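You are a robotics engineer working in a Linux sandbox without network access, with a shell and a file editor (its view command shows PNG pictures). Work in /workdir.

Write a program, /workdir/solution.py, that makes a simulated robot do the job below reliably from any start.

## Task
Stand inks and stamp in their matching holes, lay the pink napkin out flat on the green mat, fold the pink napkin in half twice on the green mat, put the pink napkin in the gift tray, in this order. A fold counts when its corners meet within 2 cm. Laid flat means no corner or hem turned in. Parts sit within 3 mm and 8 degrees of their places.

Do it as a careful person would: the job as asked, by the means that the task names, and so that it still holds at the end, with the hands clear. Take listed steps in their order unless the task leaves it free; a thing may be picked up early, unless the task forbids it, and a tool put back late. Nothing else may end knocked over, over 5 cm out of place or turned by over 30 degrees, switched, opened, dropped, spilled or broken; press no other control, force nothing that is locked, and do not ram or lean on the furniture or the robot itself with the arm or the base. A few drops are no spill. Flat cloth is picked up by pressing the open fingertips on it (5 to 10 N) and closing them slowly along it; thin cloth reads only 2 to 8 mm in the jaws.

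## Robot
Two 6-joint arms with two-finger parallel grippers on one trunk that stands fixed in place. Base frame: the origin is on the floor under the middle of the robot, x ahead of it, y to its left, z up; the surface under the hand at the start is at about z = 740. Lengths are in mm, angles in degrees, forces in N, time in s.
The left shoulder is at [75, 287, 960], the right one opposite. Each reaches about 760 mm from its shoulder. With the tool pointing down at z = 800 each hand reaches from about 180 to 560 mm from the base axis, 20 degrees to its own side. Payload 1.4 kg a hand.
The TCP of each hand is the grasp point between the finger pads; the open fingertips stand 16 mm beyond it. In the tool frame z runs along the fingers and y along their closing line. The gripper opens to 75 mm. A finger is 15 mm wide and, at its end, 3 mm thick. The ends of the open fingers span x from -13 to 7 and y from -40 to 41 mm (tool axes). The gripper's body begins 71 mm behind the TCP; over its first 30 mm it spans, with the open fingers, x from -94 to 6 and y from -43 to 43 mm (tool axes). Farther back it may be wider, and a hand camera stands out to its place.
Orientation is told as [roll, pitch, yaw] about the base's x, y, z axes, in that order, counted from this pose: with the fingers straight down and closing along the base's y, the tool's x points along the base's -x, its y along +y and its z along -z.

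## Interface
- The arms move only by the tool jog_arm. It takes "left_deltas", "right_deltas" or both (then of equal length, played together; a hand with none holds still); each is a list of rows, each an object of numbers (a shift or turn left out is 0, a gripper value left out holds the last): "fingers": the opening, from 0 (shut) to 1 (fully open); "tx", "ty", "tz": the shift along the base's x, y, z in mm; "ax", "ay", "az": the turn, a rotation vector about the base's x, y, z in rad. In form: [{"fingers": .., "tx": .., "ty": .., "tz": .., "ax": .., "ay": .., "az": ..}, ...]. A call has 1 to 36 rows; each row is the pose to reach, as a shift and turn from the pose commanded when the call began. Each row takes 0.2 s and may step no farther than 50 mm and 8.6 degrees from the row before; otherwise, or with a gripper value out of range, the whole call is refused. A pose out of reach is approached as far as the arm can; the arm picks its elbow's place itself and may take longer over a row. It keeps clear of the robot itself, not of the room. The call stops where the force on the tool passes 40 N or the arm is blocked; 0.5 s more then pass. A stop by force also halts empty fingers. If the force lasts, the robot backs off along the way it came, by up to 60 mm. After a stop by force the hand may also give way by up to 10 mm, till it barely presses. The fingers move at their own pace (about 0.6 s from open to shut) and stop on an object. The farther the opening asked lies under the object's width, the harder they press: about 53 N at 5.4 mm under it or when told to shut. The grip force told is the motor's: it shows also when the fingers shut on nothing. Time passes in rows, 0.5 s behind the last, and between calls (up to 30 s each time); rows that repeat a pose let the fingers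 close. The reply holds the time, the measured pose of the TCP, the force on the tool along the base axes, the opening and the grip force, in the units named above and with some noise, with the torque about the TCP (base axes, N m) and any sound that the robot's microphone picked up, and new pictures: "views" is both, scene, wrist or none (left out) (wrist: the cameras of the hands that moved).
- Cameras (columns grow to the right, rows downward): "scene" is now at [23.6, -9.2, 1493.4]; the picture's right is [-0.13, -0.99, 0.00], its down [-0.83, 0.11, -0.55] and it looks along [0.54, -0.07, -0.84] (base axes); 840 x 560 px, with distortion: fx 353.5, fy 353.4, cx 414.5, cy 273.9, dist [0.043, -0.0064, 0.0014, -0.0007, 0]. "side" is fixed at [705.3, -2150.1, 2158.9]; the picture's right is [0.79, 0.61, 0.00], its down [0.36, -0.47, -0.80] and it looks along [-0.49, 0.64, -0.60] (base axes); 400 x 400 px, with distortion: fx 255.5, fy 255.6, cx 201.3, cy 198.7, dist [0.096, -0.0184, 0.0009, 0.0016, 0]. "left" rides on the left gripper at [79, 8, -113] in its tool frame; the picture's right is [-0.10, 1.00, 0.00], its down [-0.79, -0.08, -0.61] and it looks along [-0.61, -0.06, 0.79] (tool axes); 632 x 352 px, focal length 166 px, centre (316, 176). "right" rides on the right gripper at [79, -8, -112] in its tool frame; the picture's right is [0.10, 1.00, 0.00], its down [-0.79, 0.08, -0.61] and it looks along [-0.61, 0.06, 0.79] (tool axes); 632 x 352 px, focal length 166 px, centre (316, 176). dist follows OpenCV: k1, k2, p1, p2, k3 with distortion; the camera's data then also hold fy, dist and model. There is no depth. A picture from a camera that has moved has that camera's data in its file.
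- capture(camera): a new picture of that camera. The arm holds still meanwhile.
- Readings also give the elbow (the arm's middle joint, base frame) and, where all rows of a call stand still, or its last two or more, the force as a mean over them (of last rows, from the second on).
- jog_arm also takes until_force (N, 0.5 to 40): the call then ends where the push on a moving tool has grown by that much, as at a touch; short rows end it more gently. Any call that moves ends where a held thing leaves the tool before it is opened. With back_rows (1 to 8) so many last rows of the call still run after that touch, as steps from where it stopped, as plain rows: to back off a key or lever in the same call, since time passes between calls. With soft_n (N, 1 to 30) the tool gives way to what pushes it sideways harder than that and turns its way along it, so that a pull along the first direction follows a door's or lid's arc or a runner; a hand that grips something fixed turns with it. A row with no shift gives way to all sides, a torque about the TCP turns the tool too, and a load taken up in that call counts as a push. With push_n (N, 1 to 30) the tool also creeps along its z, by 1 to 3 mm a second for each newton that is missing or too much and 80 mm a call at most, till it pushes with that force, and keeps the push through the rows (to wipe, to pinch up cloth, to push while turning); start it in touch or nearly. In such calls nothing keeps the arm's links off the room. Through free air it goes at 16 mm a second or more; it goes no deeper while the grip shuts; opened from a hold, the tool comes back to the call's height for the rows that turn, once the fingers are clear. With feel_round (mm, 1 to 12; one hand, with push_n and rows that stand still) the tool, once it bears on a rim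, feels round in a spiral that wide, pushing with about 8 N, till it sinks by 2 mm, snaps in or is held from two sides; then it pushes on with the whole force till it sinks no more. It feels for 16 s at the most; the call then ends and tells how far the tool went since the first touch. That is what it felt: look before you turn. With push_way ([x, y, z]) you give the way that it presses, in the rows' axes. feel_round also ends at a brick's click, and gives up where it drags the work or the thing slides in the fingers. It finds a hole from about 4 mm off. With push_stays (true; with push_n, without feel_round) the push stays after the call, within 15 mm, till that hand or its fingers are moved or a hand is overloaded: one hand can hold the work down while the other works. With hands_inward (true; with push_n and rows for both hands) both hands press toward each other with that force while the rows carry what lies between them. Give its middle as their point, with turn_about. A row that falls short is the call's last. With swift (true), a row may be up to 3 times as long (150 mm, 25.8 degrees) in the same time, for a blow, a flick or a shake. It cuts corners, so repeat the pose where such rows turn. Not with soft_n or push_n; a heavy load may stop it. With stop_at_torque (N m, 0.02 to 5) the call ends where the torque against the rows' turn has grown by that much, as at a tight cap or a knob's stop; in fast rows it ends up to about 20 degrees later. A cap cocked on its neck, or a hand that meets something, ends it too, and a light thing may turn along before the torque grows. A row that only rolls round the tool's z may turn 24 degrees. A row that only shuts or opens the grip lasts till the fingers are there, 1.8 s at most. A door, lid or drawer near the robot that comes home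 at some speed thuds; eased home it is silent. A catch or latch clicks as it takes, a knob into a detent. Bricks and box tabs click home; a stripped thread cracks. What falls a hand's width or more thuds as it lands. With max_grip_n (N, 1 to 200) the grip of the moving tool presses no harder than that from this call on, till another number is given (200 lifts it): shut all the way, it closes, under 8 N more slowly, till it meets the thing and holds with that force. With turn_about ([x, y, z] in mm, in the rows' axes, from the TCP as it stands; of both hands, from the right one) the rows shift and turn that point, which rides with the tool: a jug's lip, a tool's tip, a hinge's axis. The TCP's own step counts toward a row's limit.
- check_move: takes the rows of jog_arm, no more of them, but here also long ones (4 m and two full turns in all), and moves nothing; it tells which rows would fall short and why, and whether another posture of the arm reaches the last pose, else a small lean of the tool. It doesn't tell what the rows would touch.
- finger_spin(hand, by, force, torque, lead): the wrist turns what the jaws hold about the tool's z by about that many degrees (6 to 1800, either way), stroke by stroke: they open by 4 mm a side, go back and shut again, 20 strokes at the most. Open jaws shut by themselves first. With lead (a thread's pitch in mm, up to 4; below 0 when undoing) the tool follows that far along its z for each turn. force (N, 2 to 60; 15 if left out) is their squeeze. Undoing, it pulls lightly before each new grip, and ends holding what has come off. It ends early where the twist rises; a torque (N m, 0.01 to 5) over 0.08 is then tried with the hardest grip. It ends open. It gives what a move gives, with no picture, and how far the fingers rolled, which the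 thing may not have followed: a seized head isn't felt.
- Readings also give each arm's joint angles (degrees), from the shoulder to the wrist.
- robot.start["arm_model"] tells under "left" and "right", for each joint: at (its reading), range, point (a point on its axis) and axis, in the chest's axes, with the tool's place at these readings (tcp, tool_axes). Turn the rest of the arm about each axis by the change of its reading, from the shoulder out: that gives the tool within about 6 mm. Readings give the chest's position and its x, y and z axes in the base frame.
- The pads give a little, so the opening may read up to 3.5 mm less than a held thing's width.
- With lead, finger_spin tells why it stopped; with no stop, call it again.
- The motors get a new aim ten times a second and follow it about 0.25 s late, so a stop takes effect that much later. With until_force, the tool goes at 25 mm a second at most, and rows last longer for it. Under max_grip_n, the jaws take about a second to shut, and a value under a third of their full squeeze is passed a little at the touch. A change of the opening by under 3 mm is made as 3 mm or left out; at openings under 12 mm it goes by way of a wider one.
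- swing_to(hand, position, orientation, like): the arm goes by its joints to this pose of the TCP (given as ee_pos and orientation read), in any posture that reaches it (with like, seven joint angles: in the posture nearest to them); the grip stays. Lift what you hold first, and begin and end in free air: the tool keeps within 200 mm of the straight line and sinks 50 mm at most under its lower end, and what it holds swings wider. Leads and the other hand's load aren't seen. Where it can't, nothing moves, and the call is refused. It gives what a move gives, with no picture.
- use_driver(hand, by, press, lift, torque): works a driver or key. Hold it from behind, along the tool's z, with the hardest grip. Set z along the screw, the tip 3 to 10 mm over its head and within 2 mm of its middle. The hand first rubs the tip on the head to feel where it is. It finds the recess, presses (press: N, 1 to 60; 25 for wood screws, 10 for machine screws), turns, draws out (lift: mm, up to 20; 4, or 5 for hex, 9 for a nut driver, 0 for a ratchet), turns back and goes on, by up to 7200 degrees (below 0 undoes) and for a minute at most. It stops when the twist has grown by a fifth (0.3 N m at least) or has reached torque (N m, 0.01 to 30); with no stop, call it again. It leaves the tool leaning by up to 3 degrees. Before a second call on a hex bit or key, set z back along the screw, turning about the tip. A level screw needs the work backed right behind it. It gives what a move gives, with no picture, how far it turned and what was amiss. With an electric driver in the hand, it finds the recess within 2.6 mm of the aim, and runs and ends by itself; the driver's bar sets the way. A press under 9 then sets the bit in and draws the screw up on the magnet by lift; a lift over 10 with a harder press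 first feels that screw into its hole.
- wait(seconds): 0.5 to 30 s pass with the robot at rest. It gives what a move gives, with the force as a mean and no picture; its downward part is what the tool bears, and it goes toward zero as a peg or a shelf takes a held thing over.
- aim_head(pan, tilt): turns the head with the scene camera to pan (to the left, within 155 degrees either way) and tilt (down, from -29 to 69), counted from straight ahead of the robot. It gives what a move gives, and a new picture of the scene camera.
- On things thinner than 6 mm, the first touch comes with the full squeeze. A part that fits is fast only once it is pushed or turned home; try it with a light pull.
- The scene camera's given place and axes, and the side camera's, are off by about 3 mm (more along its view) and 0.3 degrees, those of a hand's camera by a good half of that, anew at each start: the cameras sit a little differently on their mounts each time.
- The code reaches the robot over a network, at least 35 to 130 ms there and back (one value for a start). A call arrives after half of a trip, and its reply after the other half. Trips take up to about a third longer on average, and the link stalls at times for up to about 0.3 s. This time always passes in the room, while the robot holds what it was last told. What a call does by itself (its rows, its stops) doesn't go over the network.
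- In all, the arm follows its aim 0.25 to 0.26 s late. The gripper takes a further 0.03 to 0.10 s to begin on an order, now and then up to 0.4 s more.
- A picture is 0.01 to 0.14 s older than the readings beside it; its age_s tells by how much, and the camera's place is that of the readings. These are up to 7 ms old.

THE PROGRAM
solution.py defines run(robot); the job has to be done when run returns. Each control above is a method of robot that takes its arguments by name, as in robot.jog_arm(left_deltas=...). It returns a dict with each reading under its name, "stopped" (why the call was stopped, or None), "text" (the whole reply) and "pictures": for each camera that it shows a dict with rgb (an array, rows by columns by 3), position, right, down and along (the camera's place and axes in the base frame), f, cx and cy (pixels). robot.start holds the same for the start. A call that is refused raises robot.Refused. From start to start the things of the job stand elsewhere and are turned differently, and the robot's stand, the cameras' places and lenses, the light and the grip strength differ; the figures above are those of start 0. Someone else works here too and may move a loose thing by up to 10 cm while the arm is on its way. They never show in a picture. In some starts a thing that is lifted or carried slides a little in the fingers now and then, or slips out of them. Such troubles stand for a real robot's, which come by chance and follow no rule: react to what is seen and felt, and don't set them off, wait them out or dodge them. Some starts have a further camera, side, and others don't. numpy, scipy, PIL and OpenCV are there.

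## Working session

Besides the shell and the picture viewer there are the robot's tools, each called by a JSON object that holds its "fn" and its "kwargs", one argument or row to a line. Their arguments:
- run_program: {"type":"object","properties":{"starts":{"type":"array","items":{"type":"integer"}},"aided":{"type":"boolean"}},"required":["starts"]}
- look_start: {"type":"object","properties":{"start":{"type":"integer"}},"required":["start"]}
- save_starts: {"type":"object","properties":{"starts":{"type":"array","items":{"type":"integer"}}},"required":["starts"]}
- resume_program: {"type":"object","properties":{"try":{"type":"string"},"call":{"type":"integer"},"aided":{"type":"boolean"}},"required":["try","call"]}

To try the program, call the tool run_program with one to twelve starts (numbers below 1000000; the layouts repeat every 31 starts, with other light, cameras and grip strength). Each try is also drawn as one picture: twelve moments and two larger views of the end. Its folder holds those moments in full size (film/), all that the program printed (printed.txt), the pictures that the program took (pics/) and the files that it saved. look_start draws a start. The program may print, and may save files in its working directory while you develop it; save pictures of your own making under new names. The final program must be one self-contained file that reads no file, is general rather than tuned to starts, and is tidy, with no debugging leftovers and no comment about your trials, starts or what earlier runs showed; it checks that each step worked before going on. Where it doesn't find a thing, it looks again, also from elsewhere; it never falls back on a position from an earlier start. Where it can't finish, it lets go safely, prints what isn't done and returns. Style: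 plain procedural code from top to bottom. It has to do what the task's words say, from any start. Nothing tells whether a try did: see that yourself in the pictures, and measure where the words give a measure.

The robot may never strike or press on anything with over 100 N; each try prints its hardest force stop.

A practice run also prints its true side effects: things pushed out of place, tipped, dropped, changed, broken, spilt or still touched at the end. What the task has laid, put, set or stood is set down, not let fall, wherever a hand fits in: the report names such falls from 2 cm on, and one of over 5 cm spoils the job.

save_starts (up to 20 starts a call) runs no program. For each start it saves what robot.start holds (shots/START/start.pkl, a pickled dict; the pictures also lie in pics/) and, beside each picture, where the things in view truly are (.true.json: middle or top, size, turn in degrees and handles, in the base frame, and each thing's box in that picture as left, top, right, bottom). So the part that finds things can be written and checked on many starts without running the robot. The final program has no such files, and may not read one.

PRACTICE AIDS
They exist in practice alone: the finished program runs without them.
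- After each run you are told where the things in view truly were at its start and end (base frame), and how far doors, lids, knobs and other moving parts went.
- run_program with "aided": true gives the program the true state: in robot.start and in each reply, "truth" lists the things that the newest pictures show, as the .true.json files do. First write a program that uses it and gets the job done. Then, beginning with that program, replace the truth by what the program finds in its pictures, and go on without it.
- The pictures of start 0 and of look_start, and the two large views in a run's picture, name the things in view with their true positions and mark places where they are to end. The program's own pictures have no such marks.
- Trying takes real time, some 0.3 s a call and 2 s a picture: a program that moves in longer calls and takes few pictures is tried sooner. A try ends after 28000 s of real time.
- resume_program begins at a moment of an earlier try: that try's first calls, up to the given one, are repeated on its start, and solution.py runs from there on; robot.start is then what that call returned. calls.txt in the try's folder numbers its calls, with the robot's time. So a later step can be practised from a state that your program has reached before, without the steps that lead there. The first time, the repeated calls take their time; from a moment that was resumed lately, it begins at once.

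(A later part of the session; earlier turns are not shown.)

```bash
cd /workdir; cat dev/p4_cloth.py
```

```text
# ---------------------------------------------------------------- seeing the napkin

NAPKIN = 312.0
CLOTH_Z = 744.0


def resampled(line, spacing=2.0):
    closed = np.vstack([line, line[:1]])
    run = np.r_[0, np.cumsum(np.linalg.norm(np.diff(closed, axis=0), axis=1))]
    return np.stack([np.interp(np.arange(0, run[-1], spacing), run, closed[:, k]) for k in (0, 1)], 1)


def napkin_outline(pic, mat, z=CLOTH_Z):
    """The napkin's outline at a height, anticlockwise with a point every 2 mm, or None."""
    low = mat[:2] + [-300, -640]
    cells = low + 2.0 * np.moveaxis(np.indices((350, 600)), 0, -1)
    pixels = project(pic, np.dstack([cells, np.full(cells.shape[:2], z)]))
    mask = ((sample(likeness(pic, 'pink'), pixels) > 0.5) & in_picture(pic, pixels)).astype(np.uint8)
    mask = cv2.morphologyEx(cv2.morphologyEx(mask, cv2.MORPH_CLOSE, square(3)), cv2.MORPH_OPEN, square(3))
    line = max(cv2.findContours(mask, cv2.RETR_EXTERNAL, cv2.CHAIN_APPROX_NONE)[0], key=cv2.contourArea, default=None)
    if line is None or cv2.contourArea(line) < 1000:
        return None
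    line = low + 2.0 * line[:, 0, ::-1]
    line = resampled(gaussian_filter1d(line, 1.5, axis=0, mode='wrap')[::1 if area(line) > 0 else -1])
    outward = unit(np.roll(line, -2, 0) - np.roll(line, 2, 0))[:, ::-1] * [1, -1]
    offsets = np.arange(-7, 7.1, 1.0)
    scans = line[:, None] + outward[:, None] * offsets[:, None]
    colours = sample(smooth(pic, 0.7) / pic['white'], project(pic, np.dstack([scans, np.full(scans.shape[:2], z)])))
    redness = colours[..., 0] - colours[..., 1]
    fall = redness[:, :-4] - redness[:, 4:]
    weights = np.maximum(fall - 0.6 * fall.max(1, keepdims=True), 0) + 1e-9
    shifts = gaussian_filter1d(weights @ offsets[2:-2] / weights.sum(1), 1.5, mode='wrap')
    return resampled(line + outward * shifts[:, None])


def area(line):
    return cv2.contourArea(np.float32(line), True)


def depth_in(line, points):
    """How far points lie inside an outline."""
    line = np.float32(line[::2])
    return np.array([cv2.pointPolygonTest(line, (float(x), float(y)), True) for x, y in points[:, :2]])


def corner_at(line, index):
    """The corner near a point of the outline: its tip, its angle, its two edges' ways and how far they run straight."""
    line = np.roll(line, -index, 0)
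    ways, middles, runs = [], [], []
    for edge in (line, line[::-1]):
        middle = edge[4:22].mean(0)
        way = np.linalg.svd(edge[4:22] - middle)[2][0]
        way *= np.sign(way @ (middle - line[0]))
        run = 22
        while run < min(170, len(edge) // 2):
            chord = unit(edge[run] - edge[4])
            if np.abs((edge[4:run] - edge[4]) @ [chord[1], -chord[0]]).max() > 4:
                break
            run += 1
        ways, middles, runs = ways + [way], middles + [middle], runs + [2.0 * run]
    angle = (heading(ways[1]) - heading(ways[0])) % 360
    tip = line[0]
    if 50 < angle < 130:
        tip = middles[0] + ways[0] * np.linalg.solve(np.c_[ways[0], -ways[1]], middles[1] - middles[0])[0]
    return {'tip': tip, 'angle': angle, 'ways': ways, 'runs': runs, 'blunt': np.linalg.norm(line - tip, axis=1).min(),
            'index': index}


def corners_of(line):
    """All corners that stick out of the outline."""
    ahead, behind = unit(np.roll(line, -12, 0) - line), unit(line - np.roll(line, 12, 0))
    turn = np.degrees(np.arctan2(behind[:, 0] * ahead[:, 1] - behind[:, 1] * ahead[:, 0], (ahead * behind).sum(1)))
    peaks = np.flatnonzero((turn == maximum_filter1d(turn, 21, mode='wrap')) & (turn > min(35, turn.max() - 1)))
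    return [corner_at(line, index) for index in peaks]


def doubt(corner):
    """How unlike a flat corner of the napkin a corner of its outline is."""
    return abs(corner['angle'] - 90) + 3 * max(corner['blunt'] - 3, 0) + sum(max(90 - run, 0) for run in corner['runs']) / 4


def four_corners(line):
    """Where the four straight sides that fit an outline meet, anticlockwise from the far right."""
    box = cv2.boxPoints(cv2.minAreaRect(np.float32(line))).astype(float)
    box = box[np.argsort([(heading(corner - box.mean(0)) + 90) % 360 for corner in box])]
    sides = []
    for start, end in zip(box, np.roll(box, -1, 0)):
        along, inward = to_frame(np.r_[start, np.radians(heading(end - start))], line).T
        size, breadth = np.linalg.norm(end - start), inward.max()
        near = line[(np.abs(along - size / 2) < 0.38 * size) & (inward < breadth / 4)]
        sides.append(cv2.fitLine(np.float32(near if len(near) > 5 else [start, end]), cv2.DIST_HUBER, 2, 0.01, 0.01).reshape(2, 2))
    return np.array([b + v * np.linalg.solve(np.c_[u, -v], b - a)[1] for (u, a), (v, b) in zip(np.roll(sides, 1, 0), sides)])


def frame_of(corners):
    ahead = unit(corners[0] + corners[1] - corners[2] - corners[3])
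    left = unit(corners[1] + corners[2] - corners[0] - corners[3])
    return np.r_[corners.mean(0), np.radians(heading(ahead + [left[1], -left[0]]))]


def roughness(line):
    """By how many mm the worst corner, hem or side of an outline falls short of the flat napkin's."""
    corners = four_corners(line)
    dent = depth_in(resampled(corners), line).max()
    blunt = np.linalg.norm(line[:, None] - corners, axis=2).min(0).max()
    notch = depth_in(resampled(cv2.convexHull(np.float32(line))[:, 0]), line).max()
    short = NAPKIN - np.linalg.norm(corners - np.roll(corners, 1, 0), axis=1).min()
    return max(dent, 0.7 * blunt, notch, 0.7 * short, NAPKIN - area(line) / NAPKIN)


def look_at_napkin(S, sides=tuple(SIDES), z=CLOTH_Z):
    """Takes these hands out of the way and gives the napkin's outline."""
    withdraw(S, sides)
    pic = head_picture(S)
    line = napkin_outline(pic, S['mat'], z)
    keep(S, dict(pic, line=line), S.get('tag', ''))  #DEV
    naplog(S.get('tag', ''))  #DEV
    if line is None:
        raise Trouble('the napkin is not in view')
    return line


# ---------------------------------------------------------------- handling the napkin

def stance(S, side, xy, yaw, opening):
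    """The cost and the lean with which a hand that faces yaw can press its fingertips on the table at a point."""
    points, best = hand_points(opening), (np.inf, None)
    for lean in sorted(range(-15, 55, 3), key=lambda lean: abs(lean - 4)):
        cost = abs(lean - 4) / 3
        if cost < best[0]:
            low, high = (tips_at(at(xy, MAT_Z + z), tool(yaw, lean)) for z in (-14, 60))
            spare = min(margin(S, side, *low), margin(S, side, *high))
            if spare > 3:
                gap = min(room(S, side, low, points), room(S, side, high, points))
                best = min(best, (cost + 0.6 * max(12 - spare, 0) + max(8 - gap, 0) + 20 * max(-gap, 0), lean),
                           key=lambda entry: entry[0])
    return best


def bite_near(S, side, line, target, opening=34.0, inset=13.0):
    """The best (cost, point, yaw, lean) for pinching near a target with both fingertips on the napkin."""
    bearing = heading(target - arm_base(side))
    spots = target + grid(np.arange(-56, 57, 4), np.arange(-56, 57, 4))
    spots = spots[depth_in(line, spots) > inset]
    best = (np.inf, None, None, None)
    for turn in sorted(range(-90, 91, 15), key=abs):
        half = toward(bearing + turn + 90) * opening / 2
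        good = spots[np.minimum(depth_in(line, spots + half), depth_in(line, spots - half)) > inset]
        if len(good):
            spot = good[np.linalg.norm(good - target, axis=1).argmin()]
            cost = np.linalg.norm(spot - target) / 2 + abs(turn) / 10
            if cost < best[0]:
                effort, lean = stance(S, side, spot, bearing + turn, opening)
                best = min(best, (cost + effort, spot, bearing + turn, lean), key=lambda entry: entry[0])
    return best


def pressing(S, side, pose, force):
    """The pose to aim at so that the fingertips press straight down with a force where this pose puts them."""
    q = joints_for(S, side, *pose)
    heights = [p[2] + TIP * R[2, 2] for p, R in (forward(side, q + change) for change in 1e-3 * np.eye(7, 6))]
    return true_pose(side, S['model'][side], q - force * (np.array(heights[:6]) - heights[6]) / STIFFNESS)


def over(bites, height):
    """The poses that have the fingertips at a height over the mat at each (point, yaw, lean)."""
    return {side: tips_at(at(xy, MAT_Z + height), tool(yaw, lean)) for side, (xy, yaw, lean) in bites.items()}


def come_down(S, bites, opening):
    """Brings the open fingertips to just above the cloth.  False if they did not get there."""
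    for side, pose in over(bites, 70).items():
        if np.linalg.norm(pose[0] - S['aim'][side][0]) > 70 and not travel(S, side, pose, fingers={side: opening}):
            return False
    if not (move(S, over(bites, 35), hold=1, fingers=dict.fromkeys(bites, opening)) and move(S, over(bites, 10), step=15, hold=1)):
        return False
    settle(S, bites, 2, 3)
    return True


def press(S, bites, force):
    return move(S, {side: [pose, pressing(S, side, pose, force)] for side, pose in over(bites, 0).items()}, step=10, hold=2)


def pinch(S, bites, opening=34.0):
    """Presses the open fingertips on the cloth at each (point, yaw, lean), shuts them and lifts a little."""
    if not come_down(S, bites, opening):
        return False
    for _ in range(3):
        press(S, bites, 6.0)
        pressed = [np.r_[tips(S, side) - bites[side][0], S['reply'][side + '_force'][2]] for side in bites]  #DEV
        if grip(S, {side: np.linspace(min(width(S, side), opening), 0, 8)[1:] for side in bites}, rows=7):
            break
    misses = [tips(S, side) - bites[side][0] for side in bites]  #DEV
    move(S, {side: [pose, over(bites, 28)[side]] for side, pose in over(bites, 4).items()}, step=12, hold=1)
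    say('pinch', [(side, np.r_[tuple(b)]) for side, b in bites.items()], pressed, misses, [width(S, side) for side in bites])  #DEV
    return all(holds_cloth(S, side) for side in bites)


def holds_cloth(S, side):
    return 0.9 < width(S, side) < 22


def tips(S, side):
    p, R = hand(S, side)
    return (p + TIP * R[:, 2])[:2]


def aloft(S, side, xy, z, yaw=None, lean=2):
    """The pose with the fingertips at a point, or as near to it as the arm reaches."""
    xy = np.array(xy[:2], float)
    while not (found := reaching(S, side, at(xy, z), yaw, lean, 6)):
        xy -= 5 * unit(xy - arm_base(side) - 450 * unit(xy - arm_base(side)))
    return tips_at(at(xy, z), tool(*found))


def frames_round(S, turns):
    return grid(np.arange(230, 720, 5), S['mat'][1] + np.arange(-420, 150, 5), np.radians(turns))


def in_frames(frames, points):
    """The same points laid out in each of many frames."""
    c, s = np.cos(frames[:, 2:]), np.sin(frames[:, 2:])
    u, v = np.array(points, float).T
    return np.dstack([frames[:, :1] + c * u - s * v, frames[:, 1:2] + s * u + c * v])


def oblong(back, front, half):
    return np.array([(back, -half), (front, -half), (front, half), (back, half)], float)


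def best_frame(S, frames, footprint, reaches, on_mat=0.0, extra=0.0):
    """Of these frames, the one where a footprint is clear of the tray and these (side, point, limit) are in reach."""
    covered = in_frames(frames, resampled(np.array(footprint, float), 25))
    gaps = off_tray(S, covered)
    cost = extra + 2 * np.maximum(S['mat'][:2] + [-205, -420] - covered, 0).max((1, 2))
    cost += on_mat * np.maximum(np.abs(to_frame(S['mat'], in_frames(frames, footprint))) - MAT_SIZE / 2 + 25, 0).max(1).sum(1)
    cost += 0.3 * np.maximum(25 - gaps.min(1), 0) ** 2 + 40 * (gaps < 1).sum(1)
    for side, point, limit in reaches:
        point = in_frames(frames, [point])[:, 0]
        far = np.linalg.norm(point - arm_base(side), axis=1)
        cost += np.maximum(far - limit, 0) ** 2 / 100 + np.maximum(260 - far, 0) + np.maximum(265 - point[:, 0], 0)
    return frames[cost.argmin()]


def lay(S, frame, length, yaws, half=0.0, slack=0.0, drag=90.0):
    """Lifts the held napkin clear and lays it down so that it trails from the frame's origin along its x.

    Two hands keep half to either side of that line; they part by up to slack more, till the napkin is taut.
    """
    def point(side, ahead):
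        return from_frame(frame, [ahead, SIDES[side] * np.sign(np.cos(frame[2])) * half], 0)[:2]

    def stage(ahead, z):
        return {side: aloft(S, side, point(side, ahead), z, yaw) for side, yaw in yaws.items()}

    top, run = MAT_Z + length + 12, length + drag
    while run > length and not all(point(side, run)[0] > max(250, S['mat'][0] - 200)
                                   and reaching(S, side, at(point(side, run), top), yaw, 2, 6) for side, yaw in yaws.items()):
        run -= 5
    start, rise = stage(run, top), {}
    for side in yaws:
        (p, R), (far, turned) = S['aim'][side], start[side]
        half_way = between((p + TIP * R[:, 2], R), (far + TIP * turned[:, 2], turned), 0.4)
        rise[side] = [(p + UP * 50, R), aloft(S, side, half_way[0], MAT_Z + max(0.65 * length, 150), heading(half_way[1][:, 1]) - 90),
                      start[side]][0 if p[2] < top else 2:]
    if not move(S, rise, step=32, hold=3):
        return False
    settle(S, yaws, 4, 1)
    for _ in range(int(slack / 7)):
        half += 7
        move(S, stage(run, top), hold=1)
        settle(S, yaws, 4, 1)
        reached = np.linalg.norm(tips(S, 'left') - tips(S, 'right')) / 2
        if reached < half - 7:
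            half = reached
            break
    naplog('up run %d half %d' % (run, half))  #DEV
    late = 0.6 * (run - length)
    stages = [stage(late + (run - late) * share, MAT_Z + 24 + (top - MAT_Z - 24) * share) for share in (0.8, 0.6, 0.4, 0.2, 0)]
    stages.append(stage(0, MAT_Z + 16))
    return (move(S, {side: [poses[side] for poses in stages] for side in yaws}, step=26, hold=1)
            and all(holds_cloth(S, side) for side in yaws))


def release(S, sides=tuple(SIDES), opening=40.0):
    """Lets go of the napkin on the table.  What still hangs from a hand is first brought down over the mat."""
    def heights(z):
        return {side: (at(S['aim'][side][0], z - TIP * S['aim'][side][1][2, 2]), S['aim'][side][1]) for side in sides}

    empty = [side for side in sides if width(S, side) > 22]
    withdraw(S, empty)
    sides = [side for side in sides if side not in empty]
    if any(hand(S, side)[0][2] > MAT_Z + 75 for side in sides):
        spots = {side: S['mat'][:2] + [-30, -80 + 100 * SIDES[side] * (len(sides) - 1)] for side in sides}
        move(S, {side: [aloft(S, side, spot, z) for z in (max(S['aim'][side][0][2], 900), 800)] for side, spot in spots.items()}, step=28)
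    if sides:
        move(S, heights(MAT_Z + 6), step=14, hold=1)
        grip(S, dict.fromkeys(sides, opening))
        move(S, heights(MAT_Z + 70), step=22)


# ---------------------------------------------------------------- laying the napkin out flat

def trail_from_corner(S, line):
    """Lays the napkin along its diagonal from a corner in the right hand.  Gives the outline, or None."""
    options = [(doubt(corner) / 2, corner['tip']) for corner in corners_of(line)]
    for count in range(2):
        bites = [(cost + 15 * S['dice'].random(), bite_near(S, 'right', line, target))
                 for cost, target in sorted(options, key=lambda option: option[0])[:5]]
        cost, (effort, *bite) = min(bites, key=lambda entry: entry[0] + entry[1][0])
        if effort == np.inf:
            return None
        frame = best_frame(S, frames_round(S, np.arange(40, 101, 10)), [(0, 0), (260, -130), (430, 0), (260, 150)],
                           [('right', (0, 0), 350), ('right', (490, 0), 590), ('left', (270, -60), 500)])
        if not (pinch(S, {'right': bite}) and lay(S, frame, 400, {'right': None})):
            return None
        S['tag'] = 'kite'  #DEV
        line = look_at_napkin(S, ['left'])
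        far = np.linalg.norm(line - tips(S, 'right'), axis=1)
        say('kite', frame, far.max())  #DEV
        if far.max() > 330 or count:
            return line
        release(S)
        options = [(0, line[far.argmax()])]


def open_out(S, line):
    """Keeps one corner in the right hand while the left hand works its way to the next, laying the napkin from both."""
    line, dropped = trail_from_corner(S, line), None
    for _ in range(3):
        if line is None or not holds_cloth(S, 'right'):
            return
        held, options = tips(S, 'right'), []
        axis = np.r_[held, np.radians(heading(line[np.linalg.norm(line - held, axis=1).argmax()] - held))]
        for corner in corners_of(line):
            ahead, aside = to_frame(axis, line[corner['index']])
            if ahead > 100 and abs(aside) > 25 and (dropped is None or np.linalg.norm(corner['tip'] - dropped) > 110):
                effort, *bite = bite_near(S, 'left', line, corner['tip'])
                cost = effort + abs(np.hypot(ahead, aside) - 285) / 2 + doubt(corner) / 4 - min(abs(aside), 100) / 4
                options.append((cost, bite))
                say('shoulder', line[corner['index']], round(ahead), round(aside), round(corner['angle']), round(min(effort, 999)), round(min(cost, 999)))  #DEV
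        cost, bite = min(options, key=lambda option: option[0], default=(np.inf, None))
        if cost == np.inf:
            return
        if pinch(S, {'left': bite}):
            frame = best_frame(S, frames_round(S, [180]), [(0, -160), (300, -210), (320, 150), (0, 160)],
                               [('left', (0, -140), 600), ('right', (0, 140), 600), ('left', (370, -140), 520)])
            half = np.linalg.norm(tips(S, 'left') - tips(S, 'right')) / 2
            say('lay', frame, half)  #DEV
            if not lay(S, frame, 290, dict.fromkeys(SIDES, 0), min(half, 140) - 10, 70):
                return
            dropped = tips(S, 'left')
        release(S, ['left'])
        S['tag'] = 'chord'  #DEV
        line = look_at_napkin(S, ['left'])
        if area(line) > 0.75 * NAPKIN ** 2 or best_edge(line)[0] < 45:
            return


def best_edge(line):
    """The (doubt, left corner, right corner) of the near or far edge of the napkin that lies most open."""
    best = (np.inf, None, None)
    for first, second in itertools.permutations(corners_of(line), 2):
        chord = second['tip'] - first['tip']
        stretch = np.roll(line, -first['index'], 0)[:(second['index'] - first['index']) % len(line)]
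        bulge = np.abs((stretch - first['tip']) @ unit([chord[1], -chord[0]])).max()
        cost = doubt(first) + doubt(second) + abs(np.linalg.norm(chord) - NAPKIN) + 2 * max(bulge - 5, 0)
        if abs(chord[1]) > 0.7 * np.linalg.norm(chord) and cost < best[0]:
            best = (cost, second['tip'], first['tip']) if chord[1] > 0 else (cost, first['tip'], second['tip'])
    return best


def flat_place(S, way):
    """The frame for the flat napkin, toward the mat's far (1) or near (-1) edge."""
    frames = grid([S['mat'][0] + 24 * way], S['mat'][1] + np.arange(-130, 60, 4), np.radians([-6, -3, 0, 3, 6]))
    return best_frame(S, frames, oblong(-157, 157, 157), [(side, (0, 135 * sign), 450) for side, sign in SIDES.items()],
                      4.0, 200 * np.abs(frames[:, 2]))


def spread(S, line, left, right):
    """Takes the napkin by two neighbouring corners and lays it out on the mat."""
    opening, inset = 36.0, 14.0
    along = unit(left - right)
    ahead = np.array([along[1], -along[0]])
    way = np.sign((line.mean(0) - left) @ ahead)
    bites = {}
    for side, corner in (('left', left), ('right', right)):
        spot = corner + (way * inset - 2) * ahead - SIDES[side] * (opening / 2 + inset + 1) * along
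        for _ in range(15):
            if depth_in(line, spot + 2 * ahead + np.outer([-1, 1], along) * opening / 2).min() > inset - 2:
                break
            spot = spot + 2 * (way * ahead - SIDES[side] * along)
        effort, lean = stance(S, side, spot, heading(ahead), opening)
        if effort > 60:
            return False
        bites[side] = spot, heading(ahead), lean
    half = np.linalg.norm(bites['left'][0] - bites['right'][0]) / 2
    place = flat_place(S, -way)
    start = from_frame(place, [way * (inset - NAPKIN / 2), 0], 0)
    frame = np.r_[np.clip(start[0], 270, 660), start[1], place[2] + np.radians(90 - 90 * way)]
    yaw = np.degrees(place[2])
    say('spread', way, frame, half)  #DEV
    if not (pinch(S, bites, opening) and lay(S, frame, NAPKIN - inset, dict.fromkeys(SIDES, yaw), half)):
        return True

    def poses(out, z, force=0):
        spots = {side: from_frame(frame, [0, sign * way * (half + out)], 0) for side, sign in SIDES.items()}
        return {side: pressing(S, side, aloft(S, side, spot, MAT_Z + z, yaw), force) for side, spot in spots.items()}

    move(S, poses(-4, 0, 2), step=8, hold=1)
    move(S, poses(20, 0, 2), step=4.4, fingers=dict.fromkeys(SIDES, np.linspace(0, opening + 4, 7)[1:]), hold=2)
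    move(S, poses(20, 60), step=20)
    return True


def pull_smooth(S, line):
    """Presses on the two leading corners and slides the napkin along the mat, which draws it smooth."""
    corners = four_corners(line)
    now = frame_of(corners)
    way = 1 if now[0] < S['mat'][0] else -1
    goal = flat_place(S, way)
    P = S.get('P', {})  #DEV
    bites, ends = {}, {}
    for side, sign in SIDES.items():
        spot = to_frame(now, corners[{(1, -1): 0, (1, 1): 1, (-1, 1): 2, (-1, -1): 3}[way, sign]]) - [way * 30, sign * 38]
        start, end = from_frame(now, spot, 0)[:2], from_frame(goal, spot + [0, sign * P.get('part', 8)], 0)[:2]
        options = []
        for yaw in -sign * np.array([0, 25, 50, 75]):
            (cost, lean), (later, leaned) = stance(S, side, start, yaw, 24), stance(S, side, end, yaw, 24)
            options.append((cost + later + abs(yaw) / 10, yaw, lean, leaned))
        cost, yaw, lean, leaned = min(options, key=lambda option: option[0])
        if cost > 100:
            return False
        bites[side], ends[side] = (start, yaw, lean), (end, yaw, leaned)
    say('pull', way, now, goal, bites, P)  #DEV
    force = P.get('force', 4.0)  #DEV
    if come_down(S, bites, 24) and press(S, bites, force):
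        move(S, {side: pressing(S, side, pose, force) for side, pose in over(ends, 0).items()}, step=8, hold=2)
        say('pulled', [np.r_[tips(S, side) - ends[side][0], S['reply'][side + '_force'][2]] for side in SIDES])  #DEV
        lifted = {side: hand(S, side) for side in SIDES}
        move(S, {side: [(p + UP * 3, R), (p + UP * 50, R)] for side, (p, R) in lifted.items()}, step=18)
    return True


def middle_bites(S, line):
    """Bites for both hands, facing each other, at the ends of the flat napkin's middle line; None if out of reach."""
    corners = four_corners(line)
    ends = {'left': (corners[1] + corners[2]) / 2, 'right': (corners[0] + corners[3]) / 2}
    bites = {}
    for side, sign in SIDES.items():
        inward = sign * unit(ends['right'] - ends['left'])
        spot = ends[side] + 20 * inward
        effort, lean = stance(S, side, spot, heading(inward), 34)
        if effort > 30:
            return None
        bites[side] = spot, heading(inward), lean
    return bites


def lay_flat(S):
    """Works on the napkin till it lies flat on the mat, ready for folding.  Gives its outline."""
    pulls = spreads = 0
    for count in range(45):
        line = look_at_napkin(S)
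        opened = area(line) > 0.8 * NAPKIN ** 2
        rough = roughness(line) if opened else np.inf
        edge = best_edge(line)
        say('RESULT', S['tag'], flat_errors(S), 'edge', round(min(edge[0], 999)), 'area %.3f rough %.1f' % (area(line) / 312 ** 2, rough))  #DEV
        if rough < 6.5 + count / 15 and off_rim(S['mat'], line).max() < 0 and middle_bites(S, line):
            return line
        S['P'] = dict(part=S['dice'].choice([4, 12]).item(), force=S['dice'].choice([2.5, 5.0]).item())  #DEV
        if rough < 32 and pulls < 3 and np.linalg.norm(line.mean(0) - flat_place(S, 0)[:2]) < 90 and pull_smooth(S, line):
            pulls += 1
            S['tag'] = 'pull'  #DEV
        elif edge[0] < (200 if opened else 70) and spreads < 5 and spread(S, line, *edge[1:]):
            pulls, spreads = 0, spreads + 1
            S['tag'] = 'spread'  #DEV
        else:
            open_out(S, line)
            pulls, spreads = 3, 0
            S['tag'] = 'open'  #DEV
        release(S)
    raise Trouble('the napkin does not come to lie flat')
```

```bash
cd /workdir; cat dev/p5_fold.py; cat dev/exp15.py; cat dev/harness.py; cat dev/explib.py
```

```text
# ---------------------------------------------------------------- folding the napkin and putting it in the tray

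def fold_once(S, line):
    """Lifts the flat napkin along its middle line and lays it down doubled."""
    bites = middle_bites(S, line)
    half = np.linalg.norm(bites['left'][0] - bites['right'][0]) / 2
    frames = frames_round(S, [180])
    frame = best_frame(S, frames, oblong(0, 165, 160), [('left', (0, -half), 490), ('right', (0, half), 490), ('left', (230, -half), 600)], 4.0)
    say('fold once', frame, half)  #DEV
    F = S['F']  #DEV
    return pinch(S, bites) and lay(S, frame, NAPKIN / 2, {side: -90 * sign for side, sign in SIDES.items()}, half + F['taut'])


def fold_again(S, line):
    """Lifts the doubled napkin by its middle and lays it down in four layers."""
    now = frame_of(four_corners(line))
    F = S['F']  #DEV
    options = [(*stance(S, side, now[:2], np.degrees(now[2]), F['opening']), side) for side in SIDES]
    _, lean, side = min(options, key=lambda option: option[0])
    frames = frames_round(S, [-90])
    frame = best_frame(S, frames, oblong(-20, 180, 100), [(side, (0, 0), 470), (side, (245, 0), 540), ('left', (0, 0), 420)], 4.0)
    say('fold again', side, frame)  #DEV
    return pinch(S, {side: (now[:2], np.degrees(now[2]), lean)}, F['opening']) and lay(S, frame, NAPKIN / 2, {side: 0})


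def put_in_tray(S, line):
    """Lifts the folded napkin by its last fold and lays it on the tray's floor."""
    corners = four_corners(line)
    F = S['F']  #DEV
    fold, yaw = (corners[1] + corners[2]) / 2, heading(corners[1] - corners[2])
    spot = fold + F['inset'] * toward(yaw - 90)
    yaw -= F['turn']
    bite = spot, yaw, stance(S, 'left', spot, yaw, 34)[1]
    options = []
    for turn in S['tray'][2] + np.radians([0, 90, 180, 270]):
        middle = from_frame(S['tray'], FLOOR_MIDDLE, 0)[:2]
        frame = np.r_[middle - (84 - F['inset'] / 2) * toward(np.degrees(turn)), turn]
        for flip in (0, 180):
            facing = wrap(np.degrees(turn) + 90 - F['turn'] + flip)
            cost = stance(dict(S, tray=S['tray'] + [0, 2000, 0]), 'left', frame[:2], facing, 30)[0]
            cost += 0.2 * abs(wrap(facing - heading(frame[:2] - arm_base('left')))) + 100 * (np.cos(turn - S['tray'][2] - np.pi / 2) > 0.7)
            options.append((cost, frame, facing))
    cost, frame, facing = min(options, key=lambda option: option[0])
    say('into tray', cost, frame, facing, np.degrees(frame[2] - S['tray'][2]).round())  #DEV
    if not pinch(S, {'left': bite}):
        return False
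    move(S, {'left': aloft(S, 'left', spot, 985, yaw)}, step=28)
    move(S, {'left': aloft(S, 'left', from_frame(frame, [150, 0], 0), 985, facing)}, step=28)
    return lay(S, frame, NAPKIN / 2 + 6, {'left': facing}, drag=F['drag'])

def gaps():
    C=nap();return np.array([np.linalg.norm(C[a]-C[b]) for a,b in ((0,1),(2,3),(1,2),(3,0),(0,2),(1,3))]).astype(int)
def shown(S,tag):
    S['tag']=tag;line=look_at_napkin(S);C=four_corners(line)
    say('RESULT',tag,gaps(),np.linalg.norm(C-np.roll(C,1,0),axis=1).astype(int),np.array(cv2.minAreaRect(np.float32(line))[1]).astype(int),int(area(line)**.5),S['F']);return line
def run(robot):
    if RESUME: S=restore(robot)
    else:
        S=begin(Wrap(robot));get_ready(S);checkpoint(S,'ready')
        try: stand_parts(S);checkpoint(S,'parts');make_room(S)
        except Exception: print(traceback.format_exc());grip(S,dict.fromkeys(SIDES,50));withdraw(S)
        S['heap']=[]
    rng=np.random.default_rng(int(S['tray'][0]*100))
    try:
        S['tag']='heap'
        for k in range(3):
            if DEV.get('t',0)>1500: break
            S['F']=dict(taut=rng.choice([4,9]).item(),opening=rng.choice([26,36]).item(),drag=rng.choice([35,55]).item())
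            S['F']['inset'],S['F']['turn']=[(4,0),(18,90),(30,0)][rng.integers(3)]
            line=lay_flat(S);checkpoint(S,'flat%d'%k)
            ok=fold_once(S,line);release(S,opening=30);line=shown(S,'fold1')
            if not ok: continue
            checkpoint(S,'once%d'%k)
            ok=fold_again(S,line);release(S,opening=30);line=shown(S,'fold2')
            if not ok: continue
            checkpoint(S,'twice%d'%k)
            ok=put_in_tray(S,line);release(S,opening=24);line=shown(S,'tray')
            say('IN',to_frame(np.r_[DEV['truth']['gift tray']['centre'][:2],np.radians(DEV['truth']['gift tray']['yaw'])],nap()).astype(int).tolist(),nap()[:,2])
            if not ok or k==2 or DEV.get('t',0)>1500: break
            spot=line.mean(0)+55*unit(corners(S).mean(0)-line.mean(0))*-1;yaw=heading(spot-arm_base('left'))
            if pinch(S,{'left':(spot,yaw,stance(dict(S,tray=S['tray']+[0,2000,0]),'left',spot,yaw,34)[1])}):
                move(S,{'left':aloft(S,'left',spot,1050)});lay(S,np.r_[S['mat'][0]-40,S['mat'][1]-100,np.pi/2],260,{'left':None},drag=20)
            release(S);S['tag']='out'
    except Exception: print(traceback.format_exc())
    print(' \n'*1100)

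# ---- development harness
import pickle, base64, zlib, time
np.set_printoptions(precision=1, suppress=True, linewidth=200)
DEV = {'calls': 0, 'truth': {}, 'n': 0, 'T0': time.time()}
class Wrap:
    def __init__(self, robot):
        self.r = robot; self.start = robot.start; self.Refused = robot.Refused; self.note(robot.start)
    def note(self, rep):
        for t in rep.get('truth', []) or []:
            DEV['truth'][t['name'] + ('_top' if 'top' in t else '')] = t
        if 't' in rep: DEV['t'] = rep['t']
    def __getattr__(self, name):
        def call(**k):
            DEV['calls'] += 1
            rep = getattr(self.r, name)(**k); self.note(rep)
            odd = [l for l in rep['text'].split('\n') if not l.startswith(('t:', 'left_', 'right_', 'chest', 'head pan', 'left joints allow', 'right joints allow', 'taken', 'hardest', 'stops so far', 'stopped'))]
            if odd: print('NOTE', DEV['calls'], odd)
            return rep
        return call
def nap():
    t = DEV['truth']['pink napkin']; return np.array(t['own_corners'])
def say(*a):
    print('[%d %.0fs r%.0f]' % (DEV['calls'], DEV.get('t', 0), time.time() - DEV['T0']), *a)
def naplog(tag):
    t = DEV['truth'].get('pink napkin')
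    if t: say(tag, 'open', t['lies_open'], 'top', t['top_z'], np.array(t['own_corners']).astype(int).tolist(), {k: v for k, v in t.items() if k not in ('name', 'centre', 'corners', 'top_z', 'own_corners', 'lies_open', 'box')} or '')
def keep(S, pic, tag=''):
    DEV['n'] += 1
    pickle.dump((pic, dict(DEV['truth']), {s: hand(S, s) for s in SIDES}, {s: width(S, s) for s in SIDES}, S.get('mat')), open('p%03d_%s_%s.pkl' % (DEV['calls'], pic.get('side', 'head'), tag), 'wb'))
    return pic
def checkpoint(S, tag):
    d = {k: v for k, v in S.items() if k not in ('robot', 'reply')}
    pickle.dump((d, DEV['calls'], DEV['truth']), open('ck_%s.pkl' % tag, 'wb')); say('checkpoint', tag)
def restore(robot):
    d, DEV['calls'], DEV['truth'] = pickle.loads(zlib.decompress(base64.b64decode(RESUME)))
    robot = Wrap(robot)
    S = dict(d, robot=robot, reply=robot.start)
    if 't' not in robot.start:
        S['reply'] = robot.wait(seconds=0.5)
    return S
RESUME = None
def leads(S): return {s: np.degrees(S['command'][s] - joints_read(S, s)).round(1).tolist() for s in SIDES}
NAMES = dict(blue='blue ink bottle', red='red ink bottle', yellow='yellow ink bottle', green='green ink bottle', brown='snowflake stamp')
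def truth_error(S, colour, foot):
    T = DEV['truth']
    if NAMES[colour] not in T: return None
    return foot[:2] - T[NAMES[colour]]['centre'][:2] - S['mat'][:2] + T['green mat_top']['top'][:2], T[NAMES[colour]]['tilt']
def truth_hole(colour):
    T = DEV['truth']
    if NAMES[colour] not in T: return None
    t, b = T['gift tray'], T[NAMES[colour]]
    return b['centre'][:2] - from_frame(np.r_[t['centre'][:2], np.radians(t['yaw'])], HOLES[colour], 0)[:2], b['foot_top_z'][0], b['tilt']
def corners(S): return nap()[:,:2]+S['mat'][:2]-DEV['truth']['green mat_top']['top'][:2]

import traceback
def flat_errors(S):
    C=nap()[:,:2];return np.array([np.linalg.norm(C[k]-C[k-1]) for k in range(4)]+[np.linalg.norm(C[0]-C[2]),np.linalg.norm(C[1]-C[3])]).astype(int)
```

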